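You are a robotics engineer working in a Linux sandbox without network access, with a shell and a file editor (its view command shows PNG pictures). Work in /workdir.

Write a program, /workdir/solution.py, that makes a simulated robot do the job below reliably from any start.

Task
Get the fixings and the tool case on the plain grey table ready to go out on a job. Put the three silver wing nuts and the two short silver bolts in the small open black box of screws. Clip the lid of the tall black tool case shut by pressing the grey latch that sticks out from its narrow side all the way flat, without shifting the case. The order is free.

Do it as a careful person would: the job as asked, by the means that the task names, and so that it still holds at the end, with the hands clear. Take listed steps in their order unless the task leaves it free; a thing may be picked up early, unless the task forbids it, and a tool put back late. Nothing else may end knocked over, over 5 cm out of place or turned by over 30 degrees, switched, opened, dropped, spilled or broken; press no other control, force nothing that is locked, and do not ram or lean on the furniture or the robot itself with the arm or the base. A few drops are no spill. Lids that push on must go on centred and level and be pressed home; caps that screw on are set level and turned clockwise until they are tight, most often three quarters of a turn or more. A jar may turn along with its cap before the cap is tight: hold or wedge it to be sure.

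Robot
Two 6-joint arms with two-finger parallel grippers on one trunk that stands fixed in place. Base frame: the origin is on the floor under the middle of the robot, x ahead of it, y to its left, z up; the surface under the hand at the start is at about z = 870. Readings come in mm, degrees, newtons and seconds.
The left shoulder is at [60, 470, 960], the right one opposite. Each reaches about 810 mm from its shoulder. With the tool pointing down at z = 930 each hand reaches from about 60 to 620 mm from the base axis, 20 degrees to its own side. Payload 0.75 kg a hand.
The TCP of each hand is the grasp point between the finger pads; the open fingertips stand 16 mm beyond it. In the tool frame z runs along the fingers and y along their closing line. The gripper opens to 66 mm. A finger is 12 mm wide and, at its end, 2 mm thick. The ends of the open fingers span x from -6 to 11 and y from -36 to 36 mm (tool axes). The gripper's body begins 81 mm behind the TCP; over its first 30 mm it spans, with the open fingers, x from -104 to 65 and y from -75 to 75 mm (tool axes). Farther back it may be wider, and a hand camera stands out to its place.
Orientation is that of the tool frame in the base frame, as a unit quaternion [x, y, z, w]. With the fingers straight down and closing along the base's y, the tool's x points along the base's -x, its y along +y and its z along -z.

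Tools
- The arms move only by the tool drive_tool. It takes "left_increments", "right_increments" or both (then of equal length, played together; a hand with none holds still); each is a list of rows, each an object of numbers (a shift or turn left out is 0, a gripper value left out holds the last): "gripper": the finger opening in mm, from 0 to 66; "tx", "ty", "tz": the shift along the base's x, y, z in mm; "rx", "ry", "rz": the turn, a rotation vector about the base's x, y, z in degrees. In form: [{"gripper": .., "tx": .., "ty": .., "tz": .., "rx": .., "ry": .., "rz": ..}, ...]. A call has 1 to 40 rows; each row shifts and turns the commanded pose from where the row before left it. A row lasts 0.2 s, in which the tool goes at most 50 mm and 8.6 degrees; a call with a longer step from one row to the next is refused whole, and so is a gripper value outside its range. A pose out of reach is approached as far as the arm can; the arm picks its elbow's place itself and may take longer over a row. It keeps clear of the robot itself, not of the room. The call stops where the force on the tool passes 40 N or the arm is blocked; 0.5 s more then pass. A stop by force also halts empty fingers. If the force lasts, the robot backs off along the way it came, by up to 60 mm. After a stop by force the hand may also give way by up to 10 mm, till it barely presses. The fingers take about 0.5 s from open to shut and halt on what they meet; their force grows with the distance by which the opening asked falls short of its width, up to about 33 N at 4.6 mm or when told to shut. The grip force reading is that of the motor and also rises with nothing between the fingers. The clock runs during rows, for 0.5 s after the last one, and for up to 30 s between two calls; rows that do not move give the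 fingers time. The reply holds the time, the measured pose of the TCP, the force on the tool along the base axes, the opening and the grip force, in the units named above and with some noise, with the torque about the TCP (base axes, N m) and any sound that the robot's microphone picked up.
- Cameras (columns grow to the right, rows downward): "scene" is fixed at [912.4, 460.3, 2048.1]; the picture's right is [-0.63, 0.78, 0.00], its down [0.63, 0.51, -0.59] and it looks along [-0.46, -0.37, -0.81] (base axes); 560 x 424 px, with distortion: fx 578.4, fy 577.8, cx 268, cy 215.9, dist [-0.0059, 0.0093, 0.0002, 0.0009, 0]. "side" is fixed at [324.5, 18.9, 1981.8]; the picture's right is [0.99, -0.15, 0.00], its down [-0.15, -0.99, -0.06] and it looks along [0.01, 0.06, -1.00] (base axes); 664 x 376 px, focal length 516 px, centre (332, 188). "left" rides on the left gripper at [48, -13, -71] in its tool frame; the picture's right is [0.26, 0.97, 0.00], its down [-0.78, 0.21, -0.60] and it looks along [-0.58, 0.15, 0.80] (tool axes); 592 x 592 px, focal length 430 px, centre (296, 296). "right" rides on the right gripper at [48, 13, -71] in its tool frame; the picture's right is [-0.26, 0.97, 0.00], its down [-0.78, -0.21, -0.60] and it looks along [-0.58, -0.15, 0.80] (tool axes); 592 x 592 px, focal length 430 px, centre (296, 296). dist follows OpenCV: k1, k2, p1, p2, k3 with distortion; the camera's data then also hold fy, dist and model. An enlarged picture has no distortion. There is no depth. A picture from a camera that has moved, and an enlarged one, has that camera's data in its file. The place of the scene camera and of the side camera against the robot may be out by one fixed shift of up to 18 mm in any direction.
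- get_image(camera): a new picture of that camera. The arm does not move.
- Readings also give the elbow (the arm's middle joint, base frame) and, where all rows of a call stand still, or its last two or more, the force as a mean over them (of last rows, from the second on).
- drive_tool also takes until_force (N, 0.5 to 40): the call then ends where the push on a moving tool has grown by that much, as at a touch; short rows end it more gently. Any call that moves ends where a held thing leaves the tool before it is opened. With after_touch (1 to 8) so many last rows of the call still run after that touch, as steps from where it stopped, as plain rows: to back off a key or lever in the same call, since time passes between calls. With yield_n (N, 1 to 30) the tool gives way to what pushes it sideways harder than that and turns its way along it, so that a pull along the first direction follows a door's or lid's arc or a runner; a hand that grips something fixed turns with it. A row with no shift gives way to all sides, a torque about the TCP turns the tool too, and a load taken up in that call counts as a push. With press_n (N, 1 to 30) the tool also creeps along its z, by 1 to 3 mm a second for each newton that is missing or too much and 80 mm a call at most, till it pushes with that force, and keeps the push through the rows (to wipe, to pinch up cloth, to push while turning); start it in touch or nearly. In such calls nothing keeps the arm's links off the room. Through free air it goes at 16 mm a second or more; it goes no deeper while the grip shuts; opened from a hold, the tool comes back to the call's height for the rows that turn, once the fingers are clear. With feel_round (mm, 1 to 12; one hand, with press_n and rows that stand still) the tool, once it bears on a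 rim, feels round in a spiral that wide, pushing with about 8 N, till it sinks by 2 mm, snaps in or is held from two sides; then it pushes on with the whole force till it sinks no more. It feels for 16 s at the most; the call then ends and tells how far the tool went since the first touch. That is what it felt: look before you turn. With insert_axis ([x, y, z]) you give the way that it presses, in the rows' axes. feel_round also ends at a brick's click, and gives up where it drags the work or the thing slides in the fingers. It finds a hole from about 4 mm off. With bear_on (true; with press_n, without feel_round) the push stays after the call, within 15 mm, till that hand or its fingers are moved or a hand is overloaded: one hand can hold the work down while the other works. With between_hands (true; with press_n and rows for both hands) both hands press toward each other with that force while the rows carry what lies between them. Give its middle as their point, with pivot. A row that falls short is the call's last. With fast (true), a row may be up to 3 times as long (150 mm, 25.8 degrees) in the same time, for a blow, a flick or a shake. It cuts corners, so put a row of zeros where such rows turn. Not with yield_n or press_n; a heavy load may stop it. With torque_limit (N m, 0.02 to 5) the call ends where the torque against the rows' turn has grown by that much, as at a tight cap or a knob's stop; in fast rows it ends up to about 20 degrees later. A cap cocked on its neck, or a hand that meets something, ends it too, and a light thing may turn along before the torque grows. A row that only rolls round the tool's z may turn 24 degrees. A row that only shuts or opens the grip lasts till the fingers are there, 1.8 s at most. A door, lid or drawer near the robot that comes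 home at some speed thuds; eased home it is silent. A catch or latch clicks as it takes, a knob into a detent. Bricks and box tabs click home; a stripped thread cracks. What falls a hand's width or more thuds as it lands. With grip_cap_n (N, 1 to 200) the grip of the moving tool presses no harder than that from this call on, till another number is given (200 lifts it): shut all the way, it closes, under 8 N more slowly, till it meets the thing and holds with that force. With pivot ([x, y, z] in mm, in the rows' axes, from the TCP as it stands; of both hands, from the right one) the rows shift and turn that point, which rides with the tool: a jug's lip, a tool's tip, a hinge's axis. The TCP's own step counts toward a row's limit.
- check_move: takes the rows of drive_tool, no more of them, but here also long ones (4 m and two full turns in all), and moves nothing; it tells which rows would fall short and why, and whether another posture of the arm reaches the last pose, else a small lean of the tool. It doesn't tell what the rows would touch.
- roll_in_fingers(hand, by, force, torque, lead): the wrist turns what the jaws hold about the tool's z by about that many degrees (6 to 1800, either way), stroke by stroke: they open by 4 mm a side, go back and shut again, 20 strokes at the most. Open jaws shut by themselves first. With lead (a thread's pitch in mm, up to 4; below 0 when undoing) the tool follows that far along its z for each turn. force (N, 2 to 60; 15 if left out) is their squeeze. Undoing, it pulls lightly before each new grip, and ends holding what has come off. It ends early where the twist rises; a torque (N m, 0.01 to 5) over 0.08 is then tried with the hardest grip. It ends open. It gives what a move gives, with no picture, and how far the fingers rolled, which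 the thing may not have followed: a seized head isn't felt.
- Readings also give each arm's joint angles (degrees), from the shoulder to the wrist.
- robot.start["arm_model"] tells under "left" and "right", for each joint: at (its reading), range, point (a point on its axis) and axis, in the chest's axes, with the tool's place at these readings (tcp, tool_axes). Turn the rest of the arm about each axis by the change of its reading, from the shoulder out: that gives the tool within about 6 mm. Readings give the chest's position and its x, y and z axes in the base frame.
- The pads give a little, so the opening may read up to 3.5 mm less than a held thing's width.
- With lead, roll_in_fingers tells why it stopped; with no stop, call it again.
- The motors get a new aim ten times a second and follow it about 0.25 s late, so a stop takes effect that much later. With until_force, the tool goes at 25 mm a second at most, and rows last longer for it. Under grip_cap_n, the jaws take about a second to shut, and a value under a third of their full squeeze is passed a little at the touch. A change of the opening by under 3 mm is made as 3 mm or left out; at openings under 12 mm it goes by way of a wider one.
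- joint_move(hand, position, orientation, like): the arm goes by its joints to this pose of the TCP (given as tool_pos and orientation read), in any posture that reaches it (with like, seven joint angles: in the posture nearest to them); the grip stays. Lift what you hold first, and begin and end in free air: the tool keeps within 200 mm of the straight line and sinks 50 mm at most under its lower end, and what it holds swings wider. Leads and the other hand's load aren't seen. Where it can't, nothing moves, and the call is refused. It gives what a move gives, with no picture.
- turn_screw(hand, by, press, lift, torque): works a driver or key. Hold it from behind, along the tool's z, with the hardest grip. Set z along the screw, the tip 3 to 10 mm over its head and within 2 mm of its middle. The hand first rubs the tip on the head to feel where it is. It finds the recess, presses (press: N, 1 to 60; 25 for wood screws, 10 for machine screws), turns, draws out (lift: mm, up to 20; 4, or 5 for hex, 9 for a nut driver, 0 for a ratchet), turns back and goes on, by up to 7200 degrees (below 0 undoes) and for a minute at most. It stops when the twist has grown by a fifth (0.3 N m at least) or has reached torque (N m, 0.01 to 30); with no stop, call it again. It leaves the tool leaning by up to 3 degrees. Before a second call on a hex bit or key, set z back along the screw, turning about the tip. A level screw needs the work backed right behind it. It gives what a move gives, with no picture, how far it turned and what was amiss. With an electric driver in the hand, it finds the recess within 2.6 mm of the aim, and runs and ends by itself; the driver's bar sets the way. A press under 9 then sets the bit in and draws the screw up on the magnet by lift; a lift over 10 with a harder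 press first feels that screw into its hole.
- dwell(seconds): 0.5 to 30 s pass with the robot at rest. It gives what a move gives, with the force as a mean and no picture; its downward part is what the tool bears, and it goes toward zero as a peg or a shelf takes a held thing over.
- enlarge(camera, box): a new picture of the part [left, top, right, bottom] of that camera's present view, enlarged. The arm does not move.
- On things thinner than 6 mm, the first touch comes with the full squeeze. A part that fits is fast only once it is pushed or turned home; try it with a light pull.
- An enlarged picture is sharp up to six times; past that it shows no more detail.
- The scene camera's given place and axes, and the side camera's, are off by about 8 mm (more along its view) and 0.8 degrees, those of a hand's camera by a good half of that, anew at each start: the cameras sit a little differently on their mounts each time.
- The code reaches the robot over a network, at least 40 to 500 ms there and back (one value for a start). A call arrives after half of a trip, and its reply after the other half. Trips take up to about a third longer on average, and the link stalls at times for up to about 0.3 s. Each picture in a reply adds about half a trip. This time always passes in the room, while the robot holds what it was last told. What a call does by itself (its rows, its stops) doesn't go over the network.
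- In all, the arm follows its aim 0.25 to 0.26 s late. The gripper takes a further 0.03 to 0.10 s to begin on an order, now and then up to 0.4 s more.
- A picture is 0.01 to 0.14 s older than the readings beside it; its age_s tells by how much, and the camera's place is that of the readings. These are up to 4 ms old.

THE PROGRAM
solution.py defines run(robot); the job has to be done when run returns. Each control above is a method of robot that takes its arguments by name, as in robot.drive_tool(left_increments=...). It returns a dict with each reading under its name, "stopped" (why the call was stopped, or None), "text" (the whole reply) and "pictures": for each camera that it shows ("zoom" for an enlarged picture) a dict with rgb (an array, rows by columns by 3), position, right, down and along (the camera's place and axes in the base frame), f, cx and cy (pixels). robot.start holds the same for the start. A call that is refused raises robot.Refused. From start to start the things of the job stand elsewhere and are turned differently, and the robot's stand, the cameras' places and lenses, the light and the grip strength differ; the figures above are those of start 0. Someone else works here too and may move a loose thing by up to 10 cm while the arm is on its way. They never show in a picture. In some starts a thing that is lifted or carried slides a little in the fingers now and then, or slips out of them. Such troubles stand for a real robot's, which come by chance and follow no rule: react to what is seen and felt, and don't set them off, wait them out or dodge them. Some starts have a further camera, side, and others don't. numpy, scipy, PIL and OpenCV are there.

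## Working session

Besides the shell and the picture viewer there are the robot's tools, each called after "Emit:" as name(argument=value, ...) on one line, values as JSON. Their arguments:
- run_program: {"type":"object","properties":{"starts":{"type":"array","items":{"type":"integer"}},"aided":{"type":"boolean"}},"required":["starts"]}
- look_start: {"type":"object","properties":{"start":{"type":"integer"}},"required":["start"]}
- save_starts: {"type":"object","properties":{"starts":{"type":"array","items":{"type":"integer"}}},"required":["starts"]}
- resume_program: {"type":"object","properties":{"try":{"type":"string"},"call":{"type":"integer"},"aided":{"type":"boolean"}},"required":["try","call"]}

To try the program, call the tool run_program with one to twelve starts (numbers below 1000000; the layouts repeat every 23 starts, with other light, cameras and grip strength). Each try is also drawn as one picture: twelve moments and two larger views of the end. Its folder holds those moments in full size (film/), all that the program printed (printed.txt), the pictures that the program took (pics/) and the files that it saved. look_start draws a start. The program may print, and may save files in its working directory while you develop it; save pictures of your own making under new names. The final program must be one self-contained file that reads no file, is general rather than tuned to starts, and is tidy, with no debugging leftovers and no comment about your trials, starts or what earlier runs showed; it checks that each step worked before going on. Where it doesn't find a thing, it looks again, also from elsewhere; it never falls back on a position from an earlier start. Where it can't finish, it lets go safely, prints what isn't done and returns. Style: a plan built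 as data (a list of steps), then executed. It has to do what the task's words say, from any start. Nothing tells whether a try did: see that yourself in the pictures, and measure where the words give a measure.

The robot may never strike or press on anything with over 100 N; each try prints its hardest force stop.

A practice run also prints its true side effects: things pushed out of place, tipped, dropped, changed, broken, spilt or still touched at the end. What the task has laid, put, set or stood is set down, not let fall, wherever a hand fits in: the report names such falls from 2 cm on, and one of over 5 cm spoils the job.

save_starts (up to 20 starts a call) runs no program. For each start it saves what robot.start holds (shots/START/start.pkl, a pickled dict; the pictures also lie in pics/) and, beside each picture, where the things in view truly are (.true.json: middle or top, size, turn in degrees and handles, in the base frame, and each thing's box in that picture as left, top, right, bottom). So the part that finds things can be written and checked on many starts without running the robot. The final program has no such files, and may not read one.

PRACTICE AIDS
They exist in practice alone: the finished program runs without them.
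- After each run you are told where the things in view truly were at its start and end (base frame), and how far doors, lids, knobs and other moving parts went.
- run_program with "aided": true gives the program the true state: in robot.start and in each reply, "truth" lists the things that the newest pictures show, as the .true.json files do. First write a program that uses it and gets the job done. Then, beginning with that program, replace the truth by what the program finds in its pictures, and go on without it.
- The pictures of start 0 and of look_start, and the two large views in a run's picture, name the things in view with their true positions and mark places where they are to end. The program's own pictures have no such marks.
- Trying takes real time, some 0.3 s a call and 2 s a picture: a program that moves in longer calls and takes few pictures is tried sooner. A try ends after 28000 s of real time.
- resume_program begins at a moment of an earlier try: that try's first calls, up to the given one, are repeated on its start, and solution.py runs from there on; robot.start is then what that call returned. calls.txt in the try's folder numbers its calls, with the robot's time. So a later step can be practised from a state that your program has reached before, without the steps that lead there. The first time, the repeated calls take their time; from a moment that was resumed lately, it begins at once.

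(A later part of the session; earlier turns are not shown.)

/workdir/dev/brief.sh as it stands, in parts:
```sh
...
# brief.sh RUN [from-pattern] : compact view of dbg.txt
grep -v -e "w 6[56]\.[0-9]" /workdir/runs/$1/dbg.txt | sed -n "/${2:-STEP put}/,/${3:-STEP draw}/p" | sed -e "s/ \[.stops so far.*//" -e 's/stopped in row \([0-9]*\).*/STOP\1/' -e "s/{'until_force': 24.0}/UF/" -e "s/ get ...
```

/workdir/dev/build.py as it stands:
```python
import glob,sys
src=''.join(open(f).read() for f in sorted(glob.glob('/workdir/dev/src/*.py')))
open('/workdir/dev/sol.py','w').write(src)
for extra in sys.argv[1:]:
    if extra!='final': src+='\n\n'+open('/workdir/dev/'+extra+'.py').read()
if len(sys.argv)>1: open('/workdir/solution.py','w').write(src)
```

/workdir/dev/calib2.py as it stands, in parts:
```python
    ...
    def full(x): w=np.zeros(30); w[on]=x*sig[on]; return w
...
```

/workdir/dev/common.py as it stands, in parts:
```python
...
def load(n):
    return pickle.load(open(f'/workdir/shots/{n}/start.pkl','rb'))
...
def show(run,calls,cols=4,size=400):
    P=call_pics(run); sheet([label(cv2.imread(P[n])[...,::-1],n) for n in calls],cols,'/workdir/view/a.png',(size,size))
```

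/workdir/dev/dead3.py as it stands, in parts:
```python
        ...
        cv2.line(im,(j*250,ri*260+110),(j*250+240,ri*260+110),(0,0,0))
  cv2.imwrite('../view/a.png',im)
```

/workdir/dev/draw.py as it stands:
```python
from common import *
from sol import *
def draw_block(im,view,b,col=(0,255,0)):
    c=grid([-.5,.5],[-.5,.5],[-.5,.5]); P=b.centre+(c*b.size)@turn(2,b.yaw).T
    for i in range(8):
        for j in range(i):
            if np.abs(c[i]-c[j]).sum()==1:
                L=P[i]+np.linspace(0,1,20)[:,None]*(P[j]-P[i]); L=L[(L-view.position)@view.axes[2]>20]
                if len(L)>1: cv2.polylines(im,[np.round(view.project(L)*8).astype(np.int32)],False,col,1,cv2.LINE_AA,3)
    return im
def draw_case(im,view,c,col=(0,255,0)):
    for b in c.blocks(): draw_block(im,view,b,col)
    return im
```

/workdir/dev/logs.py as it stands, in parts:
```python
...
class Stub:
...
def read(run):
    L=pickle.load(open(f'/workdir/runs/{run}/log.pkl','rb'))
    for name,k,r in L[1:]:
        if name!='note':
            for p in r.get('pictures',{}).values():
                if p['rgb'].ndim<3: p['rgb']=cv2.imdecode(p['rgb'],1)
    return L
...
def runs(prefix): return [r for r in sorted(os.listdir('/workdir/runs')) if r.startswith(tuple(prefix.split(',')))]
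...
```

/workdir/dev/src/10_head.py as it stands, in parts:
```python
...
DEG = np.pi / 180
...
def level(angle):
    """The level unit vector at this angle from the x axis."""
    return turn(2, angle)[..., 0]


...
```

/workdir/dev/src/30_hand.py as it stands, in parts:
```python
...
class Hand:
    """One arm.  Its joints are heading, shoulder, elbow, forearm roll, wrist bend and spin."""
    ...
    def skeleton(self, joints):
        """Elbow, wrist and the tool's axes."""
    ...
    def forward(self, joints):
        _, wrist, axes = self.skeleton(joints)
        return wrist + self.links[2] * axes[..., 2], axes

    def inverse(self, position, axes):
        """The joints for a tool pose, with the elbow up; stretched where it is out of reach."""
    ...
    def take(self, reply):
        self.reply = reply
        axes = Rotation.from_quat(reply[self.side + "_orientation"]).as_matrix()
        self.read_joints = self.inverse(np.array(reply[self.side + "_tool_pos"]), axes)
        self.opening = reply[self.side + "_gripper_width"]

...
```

View /workdir/runs/012_start20/film.png

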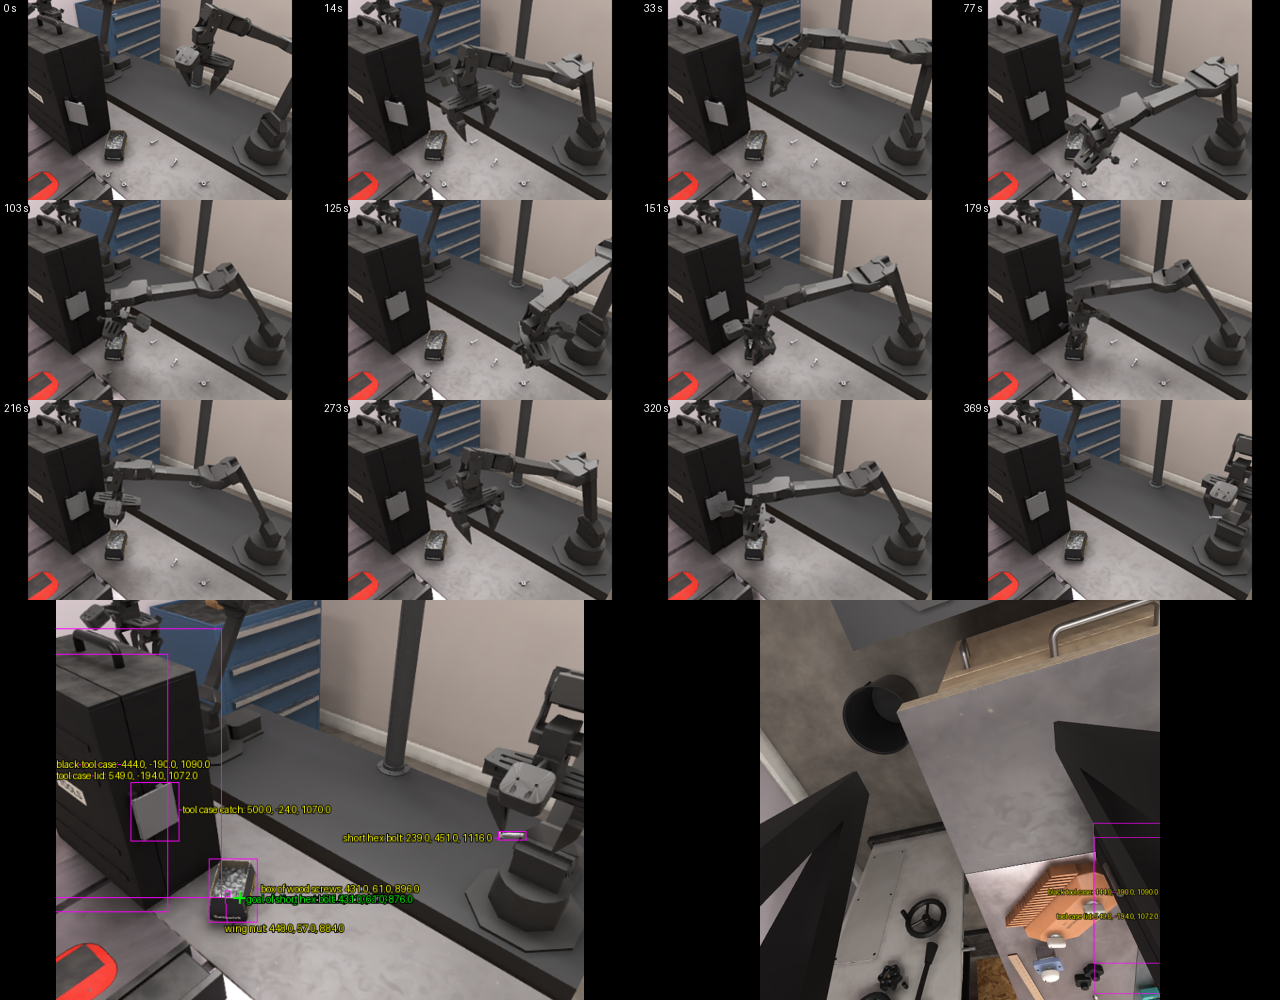

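```bash
cd /workdir/dev; for r in 012_start20 012_start12 012_start21; do echo $r; grep -B7 -A3 "stopped in row.*40 N (the" ../runs/$r/dbg.txt | sed -e "s/ \[.stops so far.*//" -e 's/stopped in row \([0-9]*\).*/STOP\1/' | cut -c1-170; done; cat common.py | head -60
```

```text
012_start20
>> find_parts [N[353.9 381.2] y140 s0.94]
  53 l t116 4  [348.1, 388.8, 946.2] F [1.7, -0.9, 6.8] w 34.7 0.1  
    go [353.9 381.2 926.8] err [-0.7  1.8  3.2] 
  54 l t118 6  [347.9, 388.7, 909.6] F [1.6, 0.8, 7.5] w 34.7 0.0  
    go [353.9 381.2 895.8] err [-1.1  1.9 -2.5] 
  55 l t121 9 {'until_force': 24.0} [346.9, 387.8, 886.0] F [-2.3, 2.3, 19.3] w 34.2 0.0  
    ease [353.9 381.2 869.8] err [-2.4  1.1 -0.2] short -0.0
  56 l t122 2  [348.2, 388.8, 886.2] F [-0.4, 0.9, -0.1] w 17.4 0.0 STOP1
  57 l t125 9  [348.7, 385.8, 975.5] F [0.6, -0.6, -10.4] w 17.4 0.0 
    go [353.9 381.2 954.8] err [-0.3 -1.5  4.5] 
>> plan_release way [436.4  52.2 883.7] h-244 t -5 l  0
012_start12
>> find_parts [N[402.2 -75.1] y48 s0.93]
  66 l t148 5  [405.4, -40.7, 927.6] F [2.7, -2.9, 6.3] w 34.7 0.1  
    go [396.7 -54.9 931.4] err [  1.4   0.3 -17. ] 
  67 l t150 6  [407.0, -52.0, 894.2] F [-6.4, 10.1, 1.9] w 34.7 0.0  
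    go [399.7 -65.9 900.4] err [  0.2   0.1 -19.4] 
  68 l t153 8 {'until_force': 24.0} [410.6, -60.2, 886.0] F [-15.1, 24.5, 14.1] w 35.4 2.0  
    ease [402.2 -75.  874.4] err [ 1.5  0.8 -1.4] short -0.4
  69 l t154 2  [409.9, -61.3, 885.3] F [-10.2, 15.0, -4.4] w 27.5 0.0 STOP1
  70 l t156 9  [402.7, -29.2, 966.9] F [7.7, -11.5, -3.7] w 27.5 0.0 
    go [394.1 -45.1 959.4] err [ 1.5  1.8 -5.8] 
>> plan_release way [411.9  16.8 895. ] h  63 t  0 l-14
012_start21
  51 l t108 4  [404.5, 317.0, 940.1] F [3.9, -0.1, 6.2] w 34.8 0.0  
    go [409.8 304.8 924.3] err [-1.2  2.3 -0.3] 
  52 l t110 6  [405.3, 314.1, 907.5] F [3.4, -0.3, 6.9] w 34.8 0.0  
    go [409.8 304.8 893.3] err [-0.2 -0.2 -1.9] 
  53 l t112 9 {'until_force': 24.0} [404.0, 313.6, 885.6] F [4.3, -2.4, 18.9] w 34.8 0.0  
  54 l t113 2 {'until_force': 24.0} [404.2, 313.3, 885.6] F [-18.7, 7.4, 13.6] w 35.4 2.3  
    ease [409.8 304.8 867.3] err [-1.1 -0.7  2.1] short 2.2
  55 l t114 2  [405.0, 314.6, 885.6] F [-2.4, 0.2, 0.4] w 11.6 30.9 STOP1
  56 l t117 8  [401.8, 315.2, 970.3] F [-0.3, 1.0, -9.7] w 11.6 31.4 
    go [409.8 304.8 952.3] err [-4.1  0.4  1.9] 
>> plan_release way [491.  188.7 879.3] h -93 t  0 l  0
--
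  102 l t206 4  [343.7, 215.5, 940.5] F [3.7, -1.7, 6.4] w 29.8 0.0 
    go [346.6 204.4 924.3] err [-1.9  0.8  0.2] 
  103 l t208 6  [343.9, 215.0, 907.4] F [3.2, -1.4, 7.2] w 29.8 0.0 
    go [346.6 204.4 893.3] err [-1.4  0.7 -2.1] 
  104 l t211 9 {'until_force': 24.0} [343.4, 214.0, 885.3] F [1.2, -2.3, 15.9] w 30.2 1.2 
  105 l t212 2 {'until_force': 24.0} [343.5, 213.8, 885.4] F [-15.2, 11.4, 12.4] w 30.4 2.7 
    ease [346.6 204.4 867.3] err [-1.6 -0.4  1.9] short 2.0
  106 l t213 2  [345.1, 214.3, 885.7] F [3.0, -1.3, -1.6] w 20.8 0.0 STOP1
  107 l t215 8  [343.2, 216.5, 971.9] F [-0.4, 0.5, -9.5] w 20.8 0.1 
    go [346.6 204.4 952.3] err [-2.7  1.7  3.5] 
>> plan_release way [494.2 188.6 887.4] h -93 t  0 l  7
import pickle, json, glob, os, numpy as np, cv2
def load(n):
    return pickle.load(open(f'/workdir/shots/{n}/start.pkl','rb'))
def truth(n):
    seen={}
    for f in sorted(glob.glob(f'/workdir/shots/{n}/pics/*.true.json')):
        for t in json.load(open(f))['things']:
            seen[(t['name'],tuple(t['centre']))]=t
    return list(seen.values())
def starts():
    return sorted(int(d) for d in os.listdir('/workdir/shots'))
def sheet(ims, cols, path, size=None):
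    if size is None: size=(max(i.shape[1] for i in ims),max(i.shape[0] for i in ims))
    rows=(len(ims)+cols-1)//cols
    S=np.zeros((rows*size[1],cols*size[0],3),np.uint8)
    for k,i in enumerate(ims):
        s=min(size[0]/i.shape[1],size[1]/i.shape[0])
        if abs(s-1)>1e-3: i=cv2.resize(i,(int(i.shape[1]*s),int(i.shape[0]*s)),interpolation=cv2.INTER_AREA if s<1 else cv2.INTER_CUBIC)
        S[k//cols*size[1]:k//cols*size[1]+i.shape[0],k%cols*size[0]:k%cols*size[0]+i.shape[1]]=i
    cv2.imwrite(path,S[...,::-1])
def label(im,t):
    im=np.ascontiguousarray(im).copy(); cv2.putText(im,str(t),(4,18),cv2.FONT_HERSHEY_SIMPLEX,0.6,(255,255,0),2); return im
def call_pics(run):
    "call number in dbg.txt -> picture"
    calls=[int(l.split()[0]) for l in open(f'/workdir/runs/{run}/dbg.txt') if 'get_image' in l and l.split()[0].isdigit()]
    files=[f for f in sorted(glob.glob(f'/workdir/runs/{run}/pics/*.png'),key=lambda f:int(os.path.basename(f).split('_')[0])) if not os.path.basename(f).startswith('000')]
    return dict(zip(calls,files))
def show(run,calls,cols=4,size=400):
    P=call_pics(run); sheet([label(cv2.imread(P[n])[...,::-1],n) for n in calls],cols,'/workdir/view/a.png',(size,size))
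```

```bash
cd /workdir/dev; python3 -c "
from common import *
show('012_start20',[146,155,159,165])
"; ls ../runs/012_start20/film
```

```text
00_0s.png
01_14s.png
02_33s.png
03_77s.png
04_103s.png
05_125s.png
06_151s.png
07_179s.png
08_216s.png
09_273s.png
10_320s.png
11_369s.png
```

View /workdir/view/a.png

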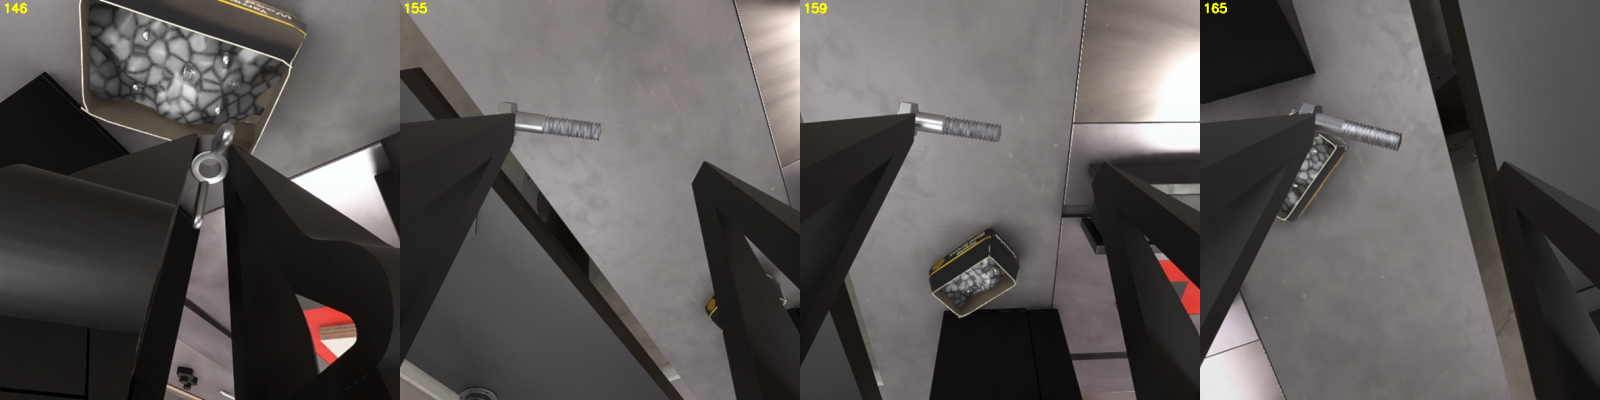

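View /workdir/runs/012_start20/film/11_369s.png

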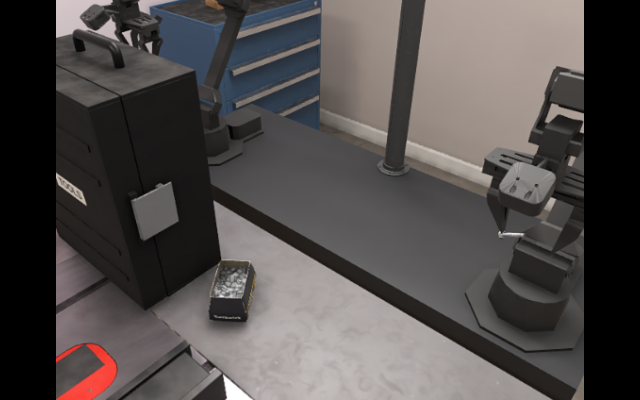

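```bash
cd /workdir/dev
cat > lagdata.py <<'E'
from logs import *
import itertools
def lag_table(run):
    L=pickle.load(open(f'/workdir/runs/{run}/log.pkl','rb')); h=Hand(Stub(L[0][2]),'left')
    s=L[0][2]; p=np.array(s['left_tool_pos']); R=Rotation.from_quat(s['left_orientation']).as_matrix(); out=[]; n=0; known=False
    for name,k,r in L[1:]:
        if name=='note': continue
        n+=1
        if name!='drive_tool' or 'left_increments' not in k: continue
        q0=h.read_joints.copy(); h.take(r); C=[h.inverse(p,R)]
        for row in k['left_increments']:
            p=p+[row.get(a,0) for a in ('tx','ty','tz')]; R=Rotation.from_rotvec([row.get(a,0) for a in ('rx','ry','rz')],degrees=True).as_matrix()@R
            C.append(h.inverse(p,R))
        out.append(dict(n=n,q0=q0,q=h.read_joints.copy(),C=np.array(C),F=np.array(r['left_wrist_force']),T=np.array(r['left_torque']),stopped=r['stopped'],uf='until_force' in k,w=r['left_gripper_width'],t=r['t'],text=r['text']))
        if r['stopped']: p=np.array(r['left_tool_pos']); R=Rotation.from_quat(r['left_orientation']).as_matrix()
    return h,out
if __name__=='__main__':
    D={r:lag_table(r)[1] for r in runs('010,011,012')}
    pickle.dump(D,open('lag.pkl','wb'))
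    np.set_printoptions(precision=2,suppress=True,linewidth=220)
    for d in D['012_start12']:
        if 56<d['n']<90: print(d['n'],'dq',(d['q']-d['q0'])/DEG,'lag',(d['C'][-1]-d['q'])/DEG,d['F'],'S' if d['stopped'] else '')
E
python3 build.py; python3 lagdata.py; grep -h "stopped in" ../runs/01[012]*/dbg.txt | sed -e 's/.*stopped in row [0-9]*//' | cut -c1-260 | sort | uniq -c
```

```text
     34  (left hand): the force on the tool changed by as much as was asked; the commanded pose now lies on the row's line, as far along as the tool got"]
      4  (left hand): the force on the tool passed its limit at 40 N (the readings are from after the stop); the commanded pose is now the measured one']Traceback (most recent call last):
  File "/workdir/dev/lagdata.py", line 18, in <module>
    D={r:lag_table(r)[1] for r in runs('010,011,012')}
         ~~~~~~~~~^^^
  File "/workdir/dev/lagdata.py", line 4, in lag_table
    L=pickle.load(open(f'/workdir/runs/{run}/log.pkl','rb')); h=Hand(Stub(L[0][2]),'left')
EOFError: Ran out of input
```

```bash
cd /workdir/dev; ls -la ../runs/01[012]*/log.pkl; df -h /workdir | tail -1; du -sh /workdir/runs; python3 - <<'E'
import re
s=open('lagdata.py').read()
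s=s.replace("""        if r['stopped']: p=np.array(r['left_tool_pos']); R=Rotation.from_quat(r['left_orientation']).as_matrix()
""","""        if r['stopped']:
            m=np.array(r['left_tool_pos'])
            if 'measured one' in r['stopped']: p=m; R=Rotation.from_quat(r['left_orientation']).as_matrix()
            else:
                i=int(re.search(r'row (\\d+)',r['stopped']).group(1)); (a,b),(Ra,Rb)=h.forward(np.array(C[i-1:i+1])); u=(m-a)@(b-a)/((b-a)@(b-a)); p=a+u*(b-a); R=Ra
            out[-1]['after']=h.inverse(p,R)
""").replace("for r in runs('010,011,012')}","for r in runs('010,011,012') if os.path.getsize(f'/workdir/runs/{r}/log.pkl')>0}")
open('lagdata.py','w').write(s)
E
python3 lagdata.py
```

```text
-rw-r--r-- 1 agent agent  3918273 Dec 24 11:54 ../runs/010_start0/log.pkl
-rw-r--r-- 1 agent agent 47619359 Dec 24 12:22 ../runs/011_start16/log.pkl
-rw-r--r-- 1 agent agent 18357020 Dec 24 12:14 ../runs/011_start19/log.pkl
-rw-r--r-- 1 agent agent 18143698 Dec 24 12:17 ../runs/011_start22/log.pkl
-rw-r--r-- 1 agent agent 15625745 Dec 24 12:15 ../runs/011_start3/log.pkl
-rw-r--r-- 1 agent agent 22674247 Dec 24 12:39 ../runs/012_start12/log.pkl
-rw-r--r-- 1 agent agent 23136715 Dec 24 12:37 ../runs/012_start15/log.pkl
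-rw-r--r-- 1 agent agent 25317924 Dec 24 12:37 ../runs/012_start16/log.pkl
-rw-r--r-- 1 agent agent 19987101 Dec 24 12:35 ../runs/012_start18/log.pkl
-rw-r--r-- 1 agent agent 21407585 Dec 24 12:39 ../runs/012_start20/log.pkl
-rw-r--r-- 1 agent agent 23852847 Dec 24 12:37 ../runs/012_start21/log.pkl
-rw-r--r-- 1 agent agent 17948744 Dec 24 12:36 ../runs/012_start22/log.pkl
-rw-r--r-- 1 agent agent 18955746 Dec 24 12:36 ../runs/012_start7/log.pkl
/dev/vda        252G  2.6G   79G   4% /
1.1G	/workdir/runsTraceback (most recent call last):
  File "/workdir/dev/lagdata.py", line 23, in <module>
    D={r:lag_table(r)[1] for r in runs('010,011,012') if os.path.getsize(f'/workdir/runs/{r}/log.pkl')>0}
         ~~~~~~~~~^^^
  File "/workdir/dev/lagdata.py", line 4, in lag_table
    L=pickle.load(open(f'/workdir/runs/{run}/log.pkl','rb')); h=Hand(Stub(L[0][2]),'left')
EOFError: Ran out of input
```

```bash
cd /workdir/dev; python3 - <<'E'
s=open('lagdata.py').read()
s=s.replace("""    D={r:lag_table(r)[1] for r in runs('010,011,012') if os.path.getsize(f'/workdir/runs/{r}/log.pkl')>0}
""","""    D={}
    for r in runs(sys.argv[1]):
        try: D[r]=lag_table(r)[1]
        except EOFError: print('bad',r)
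""").replace("import itertools","import itertools,sys")
open('lagdata.py','w').write(s)
E
python3 lagdata.py 010,011,012
```

```text
bad 010_start0
58 dq [ 0.06  1.34  1.29 -0.28 -3.17 -0.33] lag [-0.03 -0.32  1.4   0.71 -2.24 -0.69] [ 0.9 -3.2  6.2] 
59 dq [ 0.72  0.74  2.4  -0.6  -2.84  0.26] lag [-0.24  0.02  0.85  1.08 -1.67 -0.55] [ 0.6 -1.8  6. ] 
60 dq [ 0.41  2.03  1.04  0.15 -2.92  0.4 ] lag [-0.34 -0.01  0.89  1.45 -1.86 -0.93] [-0.6 -0.1  4.7] 
61 dq [ 0.01  2.48  1.    0.43 -3.47 -0.28] lag [-0.35  0.19  0.5   1.42 -1.71 -1.12] [ 1.9 -2.8  5.9] 
62 dq [ 0.01  0.05  0.1   0.13 -0.05  0.05] lag [-0.35  0.14  0.4   1.29 -1.66 -1.17] [ 1.6 -3.   5.2] 
63 dq [-0.93 -6.11 -5.25 -0.69 11.9   0.33] lag [-0.52 -2.8   0.8   1.11 -1.94 -0.9 ] [ 0.9 -0.6 -7.1] 
64 dq [   1.58    9.78  -15.53  -13.88   -0.54 -193.29] lag [ 0.44  0.04 -0.08 -1.45 -0.85  0.06] [-17.   23.1  -6.9] 
66 dq [-0.47  3.14  3.78  0.19 -6.37 -0.68] lag [ 0.14  0.62 -0.47 -1.2  -0.64  0.54] [ 2.7 -2.9  6.3] 
67 dq [-0.54  4.03 -1.19  0.15 -2.85  0.04] lag [ 0.17  0.85 -1.4  -1.35 -0.31  0.85] [-6.4 10.1  1.9] 
68 dq [-0.05  2.14 -2.28 -0.37 -0.91  0.65] lag [-0.09  2.52 -1.86 -1.39 -0.89  0.37] [-15.1  24.5  14.1] 
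69 dq [ 0.02  0.02  0.14 -0.47 -0.32 -0.01] lag [-0.12  2.5  -2.   -0.93 -0.57  0.39] [-10.2  15.   -4.4] S
70 dq [  0.83 -10.67   4.21   1.27   6.81  -0.37] lag [ 0.31 -2.32  1.35 -0.42 -0.34  0.14] [  7.7 -11.5  -3.7] 
71 dq [ -0.7  -10.02  10.21  12.73   5.23  14.82] lag [-0.33 -2.52  3.01  0.82 -1.12 -0.82] [ 14.5 -18.8   3. ] 
73 dq [ 0.16 -0.06  5.26  0.71 -4.31 -0.14] lag [-0.1   0.34  1.14  0.64 -0.64 -1.45] [ 3.5 -7.3  6.1] 
74 dq [ 0.1   0.81  0.22 -0.04 -1.88 -0.89] lag [ 0.04  1.05  0.49  0.25 -0.69 -1.2 ] [-2.5  5.3  2.7] 
75 dq [ 0.38  2.97  1.07 -0.05 -2.87 -0.39] lag [ 0.01  0.86  0.63  0.27 -0.87 -0.59] [-9.7 12.3  0.7] 
76 dq [ 0.43  2.51  0.74  0.14 -3.82  0.73] lag [-0.08  1.08  0.44  0.66 -0.61 -0.89] [-1.6  1.7  4.7] 
77 dq [ 0.02  0.35 -0.14  0.01  0.14  0.07] lag [-0.1   0.73  0.58  0.65 -0.75 -0.96] [-11.9  16.6  -1.7] 
78 dq [-1.12 -6.86 -4.76 -0.21 11.1   0.23] lag [-0.39 -2.01  1.07  0.22 -0.48 -1.25] [ 0.4 -0.6 -7.8] 
79 dq [-7.39 -5.76 11.95 -2.67  2.54 65.16] lag [-1.05 -2.39  3.26  1.73 -2.37 -1.64] [ 10.  -17.9   0.3] 
81 dq [-0.52  0.71  4.15  0.35 -4.66 -0.38] lag [-0.9   0.46  2.47  2.27 -2.7  -2.14] [ 1.  -2.5  6.1] 
82 dq [ 0.48  2.53  2.72  0.55 -5.37  0.11] lag [-0.76  0.63  2.2   2.44 -2.5  -2.86] [ 0.9 -2.1  4.9] 
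83 dq [ 0.1   1.76  2.12  0.54 -4.   -0.96] lag [-0.6   1.04  1.63  2.17 -2.21 -2.66] [ 1.8 -6.5 10.7] 
84 dq [ 0.02 -0.01  0.02 -0.05 -0.09 -0.19] lag [-0.62  1.05  1.61  2.23 -2.11 -2.47] [ 1.5 -4.6  8.1] 
85 dq [-0.73 -4.88 -7.73 -0.47 13.12  0.72] lag [-0.96 -2.11  1.89  1.79 -1.87 -1.81] [ 1.2 -1.1 -7.5] 
86 dq [  8.61  10.25 -21.63   1.92   2.46 -63.46] lag [-0.02  0.24  1.42  0.53 -0.82 -1.39] [-14.   19.4  -7.8] 
88 dq [ 0.29  0.68  3.47 -0.01 -4.21 -0.86] lag [ 0.14  0.49  1.61  0.12 -1.08 -0.77] [ 1.8 -2.6  5.4] 
89 dq [ 0.32  0.98  1.55 -0.35 -2.46  0.36] lag [ 0.14  0.64  1.41  0.11 -0.92 -0.53] [ 1.2 -4.2  6. ] 
```

```bash
cd /workdir/dev; cat > lag2.py <<'E'
from logs import *
D=pickle.load(open('lag.pkl','rb'))
h=Hand(Stub(load(0)),'left')
def jac(q):
    p,R=h.forward(q); P,RR=h.forward(q+1e-5*np.eye(6))
    return np.c_[(P-p)/1e-5/1000, Rotation.from_matrix(RR@R.T).as_rotvec()/1e-5]
def tau(d): return -jac(d['q'])@np.r_[d['F'],d['T']]
if __name__=='__main__':
    np.set_printoptions(precision=2,suppress=True,linewidth=220)
    for d in D['012_start12']:
        if 56<d['n']<90: print(d['n'],'dq',(d['q']-d['q0'])/DEG,'dc',(d['C'][-1]-d['C'][0])/DEG,'tau',tau(d),'S' if d['stopped'] else '')
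    import matplotlib; matplotlib.use('Agg'); import matplotlib.pyplot as plt
    f,ax=plt.subplots(2,6,figsize=(22,8))
    for r,T in D.items():
        T=[d for d in T]; ta=np.array([tau(d) for d in T]); lag=np.array([d['C'][-1]-d['q'] for d in T])/DEG; dq=np.array([d['q']-d['q0'] for d in T])/DEG
        dl=np.array([(d['C'][-1]-d['C'][0])-(d['q']-d['q0']) for d in T])/DEG
        ok=np.array([not d['stopped'] and np.abs(d['q']-d['q0']).max()<15*DEG for d in T])[1:]
        for j in range(6):
            ax[0,j].plot(dq[:,j].clip(-8,8),ta[:,j],'.',ms=3)
            ax[1,j].plot(np.diff(ta[:,j])[ok],dl[1:,j][ok],'.',ms=3)
    plt.tight_layout(); plt.savefig('../view/a.png',dpi=70)
E
python3 lag2.py
```

```text
58 dq [ 0.06  1.34  1.29 -0.28 -3.17 -0.33] dc [ 0.52  1.33  2.27 -0.52 -3.5   0.13] tau [ 0.67  2.98  2.31 -0.07  0.44 -0.07] 
59 dq [ 0.72  0.74  2.4  -0.6  -2.84  0.26] dc [ 0.5   1.07  1.86 -0.23 -2.26  0.39] tau [ 0.25  2.93  1.99 -0.19  0.14  0.01] 
60 dq [ 0.41  2.03  1.04  0.15 -2.92  0.4 ] dc [ 0.32  2.    1.08  0.53 -3.11  0.02] tau [ 0.17  2.23  1.1   0.07 -0.3   0.08] 
61 dq [ 0.01  2.48  1.    0.43 -3.47 -0.28] dc [ 0.    2.68  0.61  0.39 -3.32 -0.47] tau [ 0.08  3.11  2.37 -0.05  0.43  0.01] 
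62 dq [ 0.01  0.05  0.1   0.13 -0.05  0.05] dc [0. 0. 0. 0. 0. 0.] tau [ 0.3   2.7   2.12  0.01  0.4  -0.01] 
63 dq [-0.93 -6.11 -5.25 -0.69 11.9   0.33] dc [-1.1  -9.05 -4.85 -0.86 11.62  0.6 ] tau [-0.15 -3.53 -1.78  0.2   0.35  0.04] 
64 dq [   1.58    9.78  -15.53  -13.88   -0.54 -193.29] dc [   2.54   12.62  -16.42  -16.45    0.55 -192.33] tau [ 0.59 -3.3  -6.69 -0.11 -5.52 -0.06] 
66 dq [-0.47  3.14  3.78  0.19 -6.37 -0.68] dc [-0.77  3.73  3.39  0.45 -6.16 -0.19] tau [-0.32  3.58  2.6   0.1   0.69  0.  ] 
67 dq [-0.54  4.03 -1.19  0.15 -2.85  0.04] dc [-0.51  4.25 -2.12 -0.   -2.53  0.34] tau [-0.14  0.01 -2.24  0.01 -2.56  0.03] 
68 dq [-0.05  2.14 -2.28 -0.37 -0.91  0.65] dc [-0.32  3.82 -2.74 -0.41 -1.48  0.18] tau [-0.34  6.04 -1.72 -0.03 -5.39 -0.14] 
69 dq [ 0.02  0.02  0.14 -0.47 -0.32 -0.01] dc [0. 0. 0. 0. 0. 0.] tau [ 0.12 -3.73 -4.98 -0.04 -3.29  0.04] S
70 dq [  0.83 -10.67   4.21   1.27   6.81  -0.37] dc [  1.14 -12.99   5.56   0.85   6.47  -0.23] tau [ 0.12 -1.96  1.48  0.1   2.77 -0.02] 
71 dq [ -0.7  -10.02  10.21  12.73   5.23  14.82] dc [ -1.34 -10.22  11.87  13.97   4.46  13.86] tau [ 0.16  1.03  5.7  -0.2   5.14  0.04] 
73 dq [ 0.16 -0.06  5.26  0.71 -4.31 -0.14] dc [ 0.39  2.8   3.39  0.53 -3.84 -0.77] tau [ 0.96  2.79  3.3   0.08  1.38 -0.04] 
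74 dq [ 0.1   0.81  0.22 -0.04 -1.88 -0.89] dc [ 0.23  1.53 -0.43 -0.42 -1.93 -0.64] tau [-0.82  1.11 -0.74 -0.26 -1.46 -0.  ] 
75 dq [ 0.38  2.97  1.07 -0.05 -2.87 -0.39] dc [ 0.35  2.78  1.2  -0.04 -3.05  0.22] tau [-0.17 -0.44 -3.87  0.16 -3.47  0.  ] 
76 dq [ 0.43  2.51  0.74  0.14 -3.82  0.73] dc [ 0.34  2.73  0.55  0.53 -3.56  0.42] tau [ 0.    2.11  0.56  0.02 -0.7   0.03] 
77 dq [ 0.02  0.35 -0.14  0.01  0.14  0.07] dc [0. 0. 0. 0. 0. 0.] tau [-0.71 -1.84 -5.49  0.32 -3.82  0.06] 
78 dq [-1.12 -6.86 -4.76 -0.21 11.1   0.23] dc [-1.41 -9.6  -4.27 -0.64 11.37 -0.06] tau [ 0.07 -3.93 -2.15  0.12  0.2  -0.  ] 
79 dq [-7.39 -5.76 11.95 -2.67  2.54 65.16] dc [-8.05 -6.14 14.14 -1.17  0.65 64.78] tau [ 0.22  0.26  5.21 -0.31  4.5   0.01] 
81 dq [-0.52  0.71  4.15  0.35 -4.66 -0.38] dc [-0.37  3.56  3.35  0.89 -4.99 -0.89] tau [0.12 2.61 2.12 0.   0.17 0.02] 
82 dq [ 0.48  2.53  2.72  0.55 -5.37  0.11] dc [ 0.62  2.7   2.45  0.72 -5.17 -0.61] tau [ 0.11  2.14  1.71 -0.03  0.11 -0.02] 
83 dq [ 0.1   1.76  2.12  0.54 -4.   -0.96] dc [ 0.26  2.17  1.55  0.27 -3.71 -0.77] tau [0.81 5.42 4.73 0.18 1.05 0.03] 
84 dq [ 0.02 -0.01  0.02 -0.05 -0.09 -0.19] dc [0. 0. 0. 0. 0. 0.] tau [ 0.52  4.02  3.44 -0.11  0.68 -0.04] 
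85 dq [-0.73 -4.88 -7.73 -0.47 13.12  0.72] dc [-1.06 -8.04 -7.45 -0.92 13.37  1.39] tau [-0.23 -3.32 -1.56 -0.01  0.61  0.04] 
86 dq [  8.61  10.25 -21.63   1.92   2.46 -63.46] dc [  9.55  12.61 -22.11   0.67   3.5  -63.04] tau [-0.63 -3.15 -6.35  0.4  -4.57  0.01] 
88 dq [ 0.29  0.68  3.47 -0.01 -4.21 -0.86] dc [ 0.44  0.93  3.66 -0.42 -4.46 -0.24] tau [ 0.09  2.57  1.99 -0.28  0.37 -0.05] 
89 dq [ 0.32  0.98  1.55 -0.35 -2.46  0.36] dc [ 0.32  1.13  1.36 -0.37 -2.29  0.59] tau [ 0.93  3.02  2.46 -0.03  0.61 -0.04] Traceback (most recent call last):
  File "/workdir/dev/lag2.py", line 12, in <module>
    import matplotlib; matplotlib.use('Agg'); import matplotlib.pyplot as plt
    ^^^^^^^^^^^^^^^^^
ModuleNotFoundError: No module named 'matplotlib'
```

```bash
cd /workdir/dev; cat > lag3.py <<'E'
from logs import *
np.set_printoptions(precision=2,suppress=True,linewidth=220)
D=pickle.load(open('lag.pkl','rb'))
h=Hand(Stub(load(0)),'left')
def lastdir(C,j):
    "signed length of the last monotonic stretch of joint j's command"
    d=np.diff(C[:,j]); d=d[np.abs(d)>1e-6]
    if not len(d): return 0
    s=np.sign(d[-1]); k=len(d)
    while k>0 and np.sign(d[k-1])==s: k-=1
    return d[k:].sum()
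def feats(q):
    e,w,R=h.skeleton(q); u=level(q[0]); t=w+60*R[:,2]
    return np.array([(e-h.shoulder)@u,(w-e)@u,R[:,2]@u*100, R[:,0]@u*100])/300
rows=[]
for r,T in D.items():
    seg=0
    for d in T:
        if not d['stopped'] and not d['uf'] and d['w']>=0 and h.forward(d['q'])[0][2]>900: rows.append((r,seg,d))
        if d['stopped']: seg+=1
segs=sorted({(r,s) for r,s,d in rows}); print(len(rows),len(segs))
def jac(q):
    p,R=h.forward(q); P,RR=h.forward(q+1e-5*np.eye(6))
    return np.c_[(P-p)/1e-5, Rotation.from_matrix(RR@R.T).as_rotvec()/1e-5]
# unknowns: per joint: band, 4 gravity features ; per segment 6 offsets
A=[];b=[];tag=[]
for r,s,d in rows:
    Ji=np.linalg.inv(jac(d['C'][-1]).T); f=feats(d['q']); k=segs.index((r,s))
    for j in range(6):
        m=lastdir(d['C'],j)
        if abs(m)<[1.5,4,2.5,1.5,1.5,1.5][j]*DEG: continue
        a=np.zeros(36+6*len(segs)); a[6*j]=np.sign(m); a[6*j+1:6*j+5]=f; a[6*j+5]=np.sign(m)*(f[0]+f[1] if j==1 else f[1]); a[36+6*k:42+6*k]=Ji[j]/DEG*np.array([1,1,1,DEG,DEG,DEG])
        A.append(a); b.append((d['C'][-1,j]-d['q'][j])/DEG); tag.append((r,s,d['n'],j,m/DEG))
A=np.array(A); b=np.array(b); P=np.eye(A.shape[1])*np.r_[np.full(36,.01),np.tile([.01,.01,.01,.1,.1,.1],len(segs))]
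x=np.linalg.lstsq(np.vstack([A,P]),np.r_[b,np.zeros(len(P))],rcond=None)[0]; res=b-A@x
print(x[:36].reshape(6,6)); J=np.array([t[3] for t in tag]); print([res[J==j].std().round(2) for j in range(6)])
for k,s in enumerate(segs[:24]): print(s,x[36+6*k:42+6*k])
for r in D:
    print(r,[np.round(np.mean([e*np.sign(t[4]) for e,t in zip(res,tag) if t[0]==r and t[3]==j]),2) for j in range(6)])
E
python3 lag3.py | sed 's/np.float64//g'
```

```text
1032 27
[[ 1.14 -0.98  1.01 -1.87  1.24 -0.77]
 [-0.31 -1.54 -2.21  1.12 -0.76  0.91]
 [-1.36  2.53  0.04 -1.58  1.86  1.87]
 [-0.55 -0.61 -1.18  0.24 -3.34  1.01]
 [-2.14 -1.54  0.18  0.23 -2.23  2.38]
 [-1.39 -1.11  1.02 -0.94  1.65  1.74]]
[(0.47), (0.6), (0.85), (0.71), (0.98), (0.61)]
('011_start16', 0) [  6.05  -5.31 -10.29   1.39  -0.52   0.21]
('011_start16', 2) [  4.06  -5.01 -21.1    1.78  -0.31  -0.76]
('011_start19', 0) [ 5.94 -4.62 -7.98  1.16 -0.8   0.16]
('011_start19', 1) [  4.23  -4.92 -16.46   1.72  -0.43  -0.43]
('011_start19', 2) [  7.51  -4.64 -21.85   1.64   0.25  -0.68]
('011_start19', 3) [  0.7   -1.68 -27.37   2.08   0.78  -0.9 ]
('011_start22', 0) [  6.51  -4.87 -10.47   1.36  -0.23   0.24]
('011_start3', 0) [  7.16  -2.9  -13.03   1.65  -0.33   0.54]
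('011_start3', 1) [ 10.96  -5.47 -17.46   0.88  -0.96   0.42]
('011_start3', 2) [  7.94  -3.62 -21.58   1.54  -0.44  -0.82]
('012_start12', 0) [ 6.07 -3.15 -8.42  1.29 -1.31  0.49]
('012_start12', 1) [  1.24  -1.69 -25.88   2.59  -0.35  -0.39]
('012_start15', 0) [  7.25  -4.56 -12.53   1.64  -0.13   0.23]
('012_start16', 0) [  6.12  -5.31 -10.12   1.25  -0.67   0.21]
('012_start16', 1) [ 10.17  -5.48 -12.87   1.1   -0.88  -0.15]
('012_start18', 0) [ 4.98 -1.35 -5.57  1.43 -1.03  0.25]
('012_start18', 1) [ -4.55  -8.29 -16.72  -0.15   0.54  -0.7 ]
('012_start18', 2) [  8.6    5.2  -17.42   0.91  -1.08   0.31]
('012_start18', 3) [ -5.69  13.17 -40.64   2.15  -0.02  -0.62]
('012_start20', 0) [ 5.31 -2.37 -6.09  1.18 -0.43  0.39]
('012_start20', 1) [ 4.42 -1.85 -5.47  0.68 -0.65  0.42]
('012_start21', 0) [ 4.68 -4.57 -8.28  1.58 -1.   -0.04]
('012_start21', 1) [ 5.85  0.83 -8.05  1.46 -0.38  0.88]
('012_start21', 4) [ -1.8   -7.55 -18.35   1.34   0.    -1.24]
011_start16 [(0.08), (-0.0), (-0.04), (0.23), (-0.12), (-0.03)]
011_start19 [(-0.01), (-0.08), (-0.06), (0.03), (0.02), (-0.07)]
011_start22 [(-0.0), (0.1), (0.07), (-0.03), (-0.01), (0.04)]
011_start3 [(-0.03), (0.06), (0.01), (0.09), (0.06), (-0.07)]
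012_start12 [(0.08), (0.0), (0.01), (-0.06), (-0.01), (0.03)]
012_start15 [(-0.02), (-0.05), (-0.03), (0.19), (0.01), (-0.06)]
012_start16 [(-0.07), (-0.14), (-0.01), (-0.13), (0.02), (-0.1)]
012_start18 [(-0.03), (0.01), (-0.1), (-0.17), (-0.15), (-0.02)]
012_start20 [(0.03), (0.06), (0.06), (-0.17), (0.13), (0.05)]
012_start21 [(-0.03), (-0.08), (0.04), (-0.1), (0.05), (0.01)]
012_start22 [(-0.08), (0.08), (0.04), (-0.02), (0.03), (0.11)]
012_start7 [(0.03), (0.03), (-0.01), (-0.01), (0.02), (0.08)]
```

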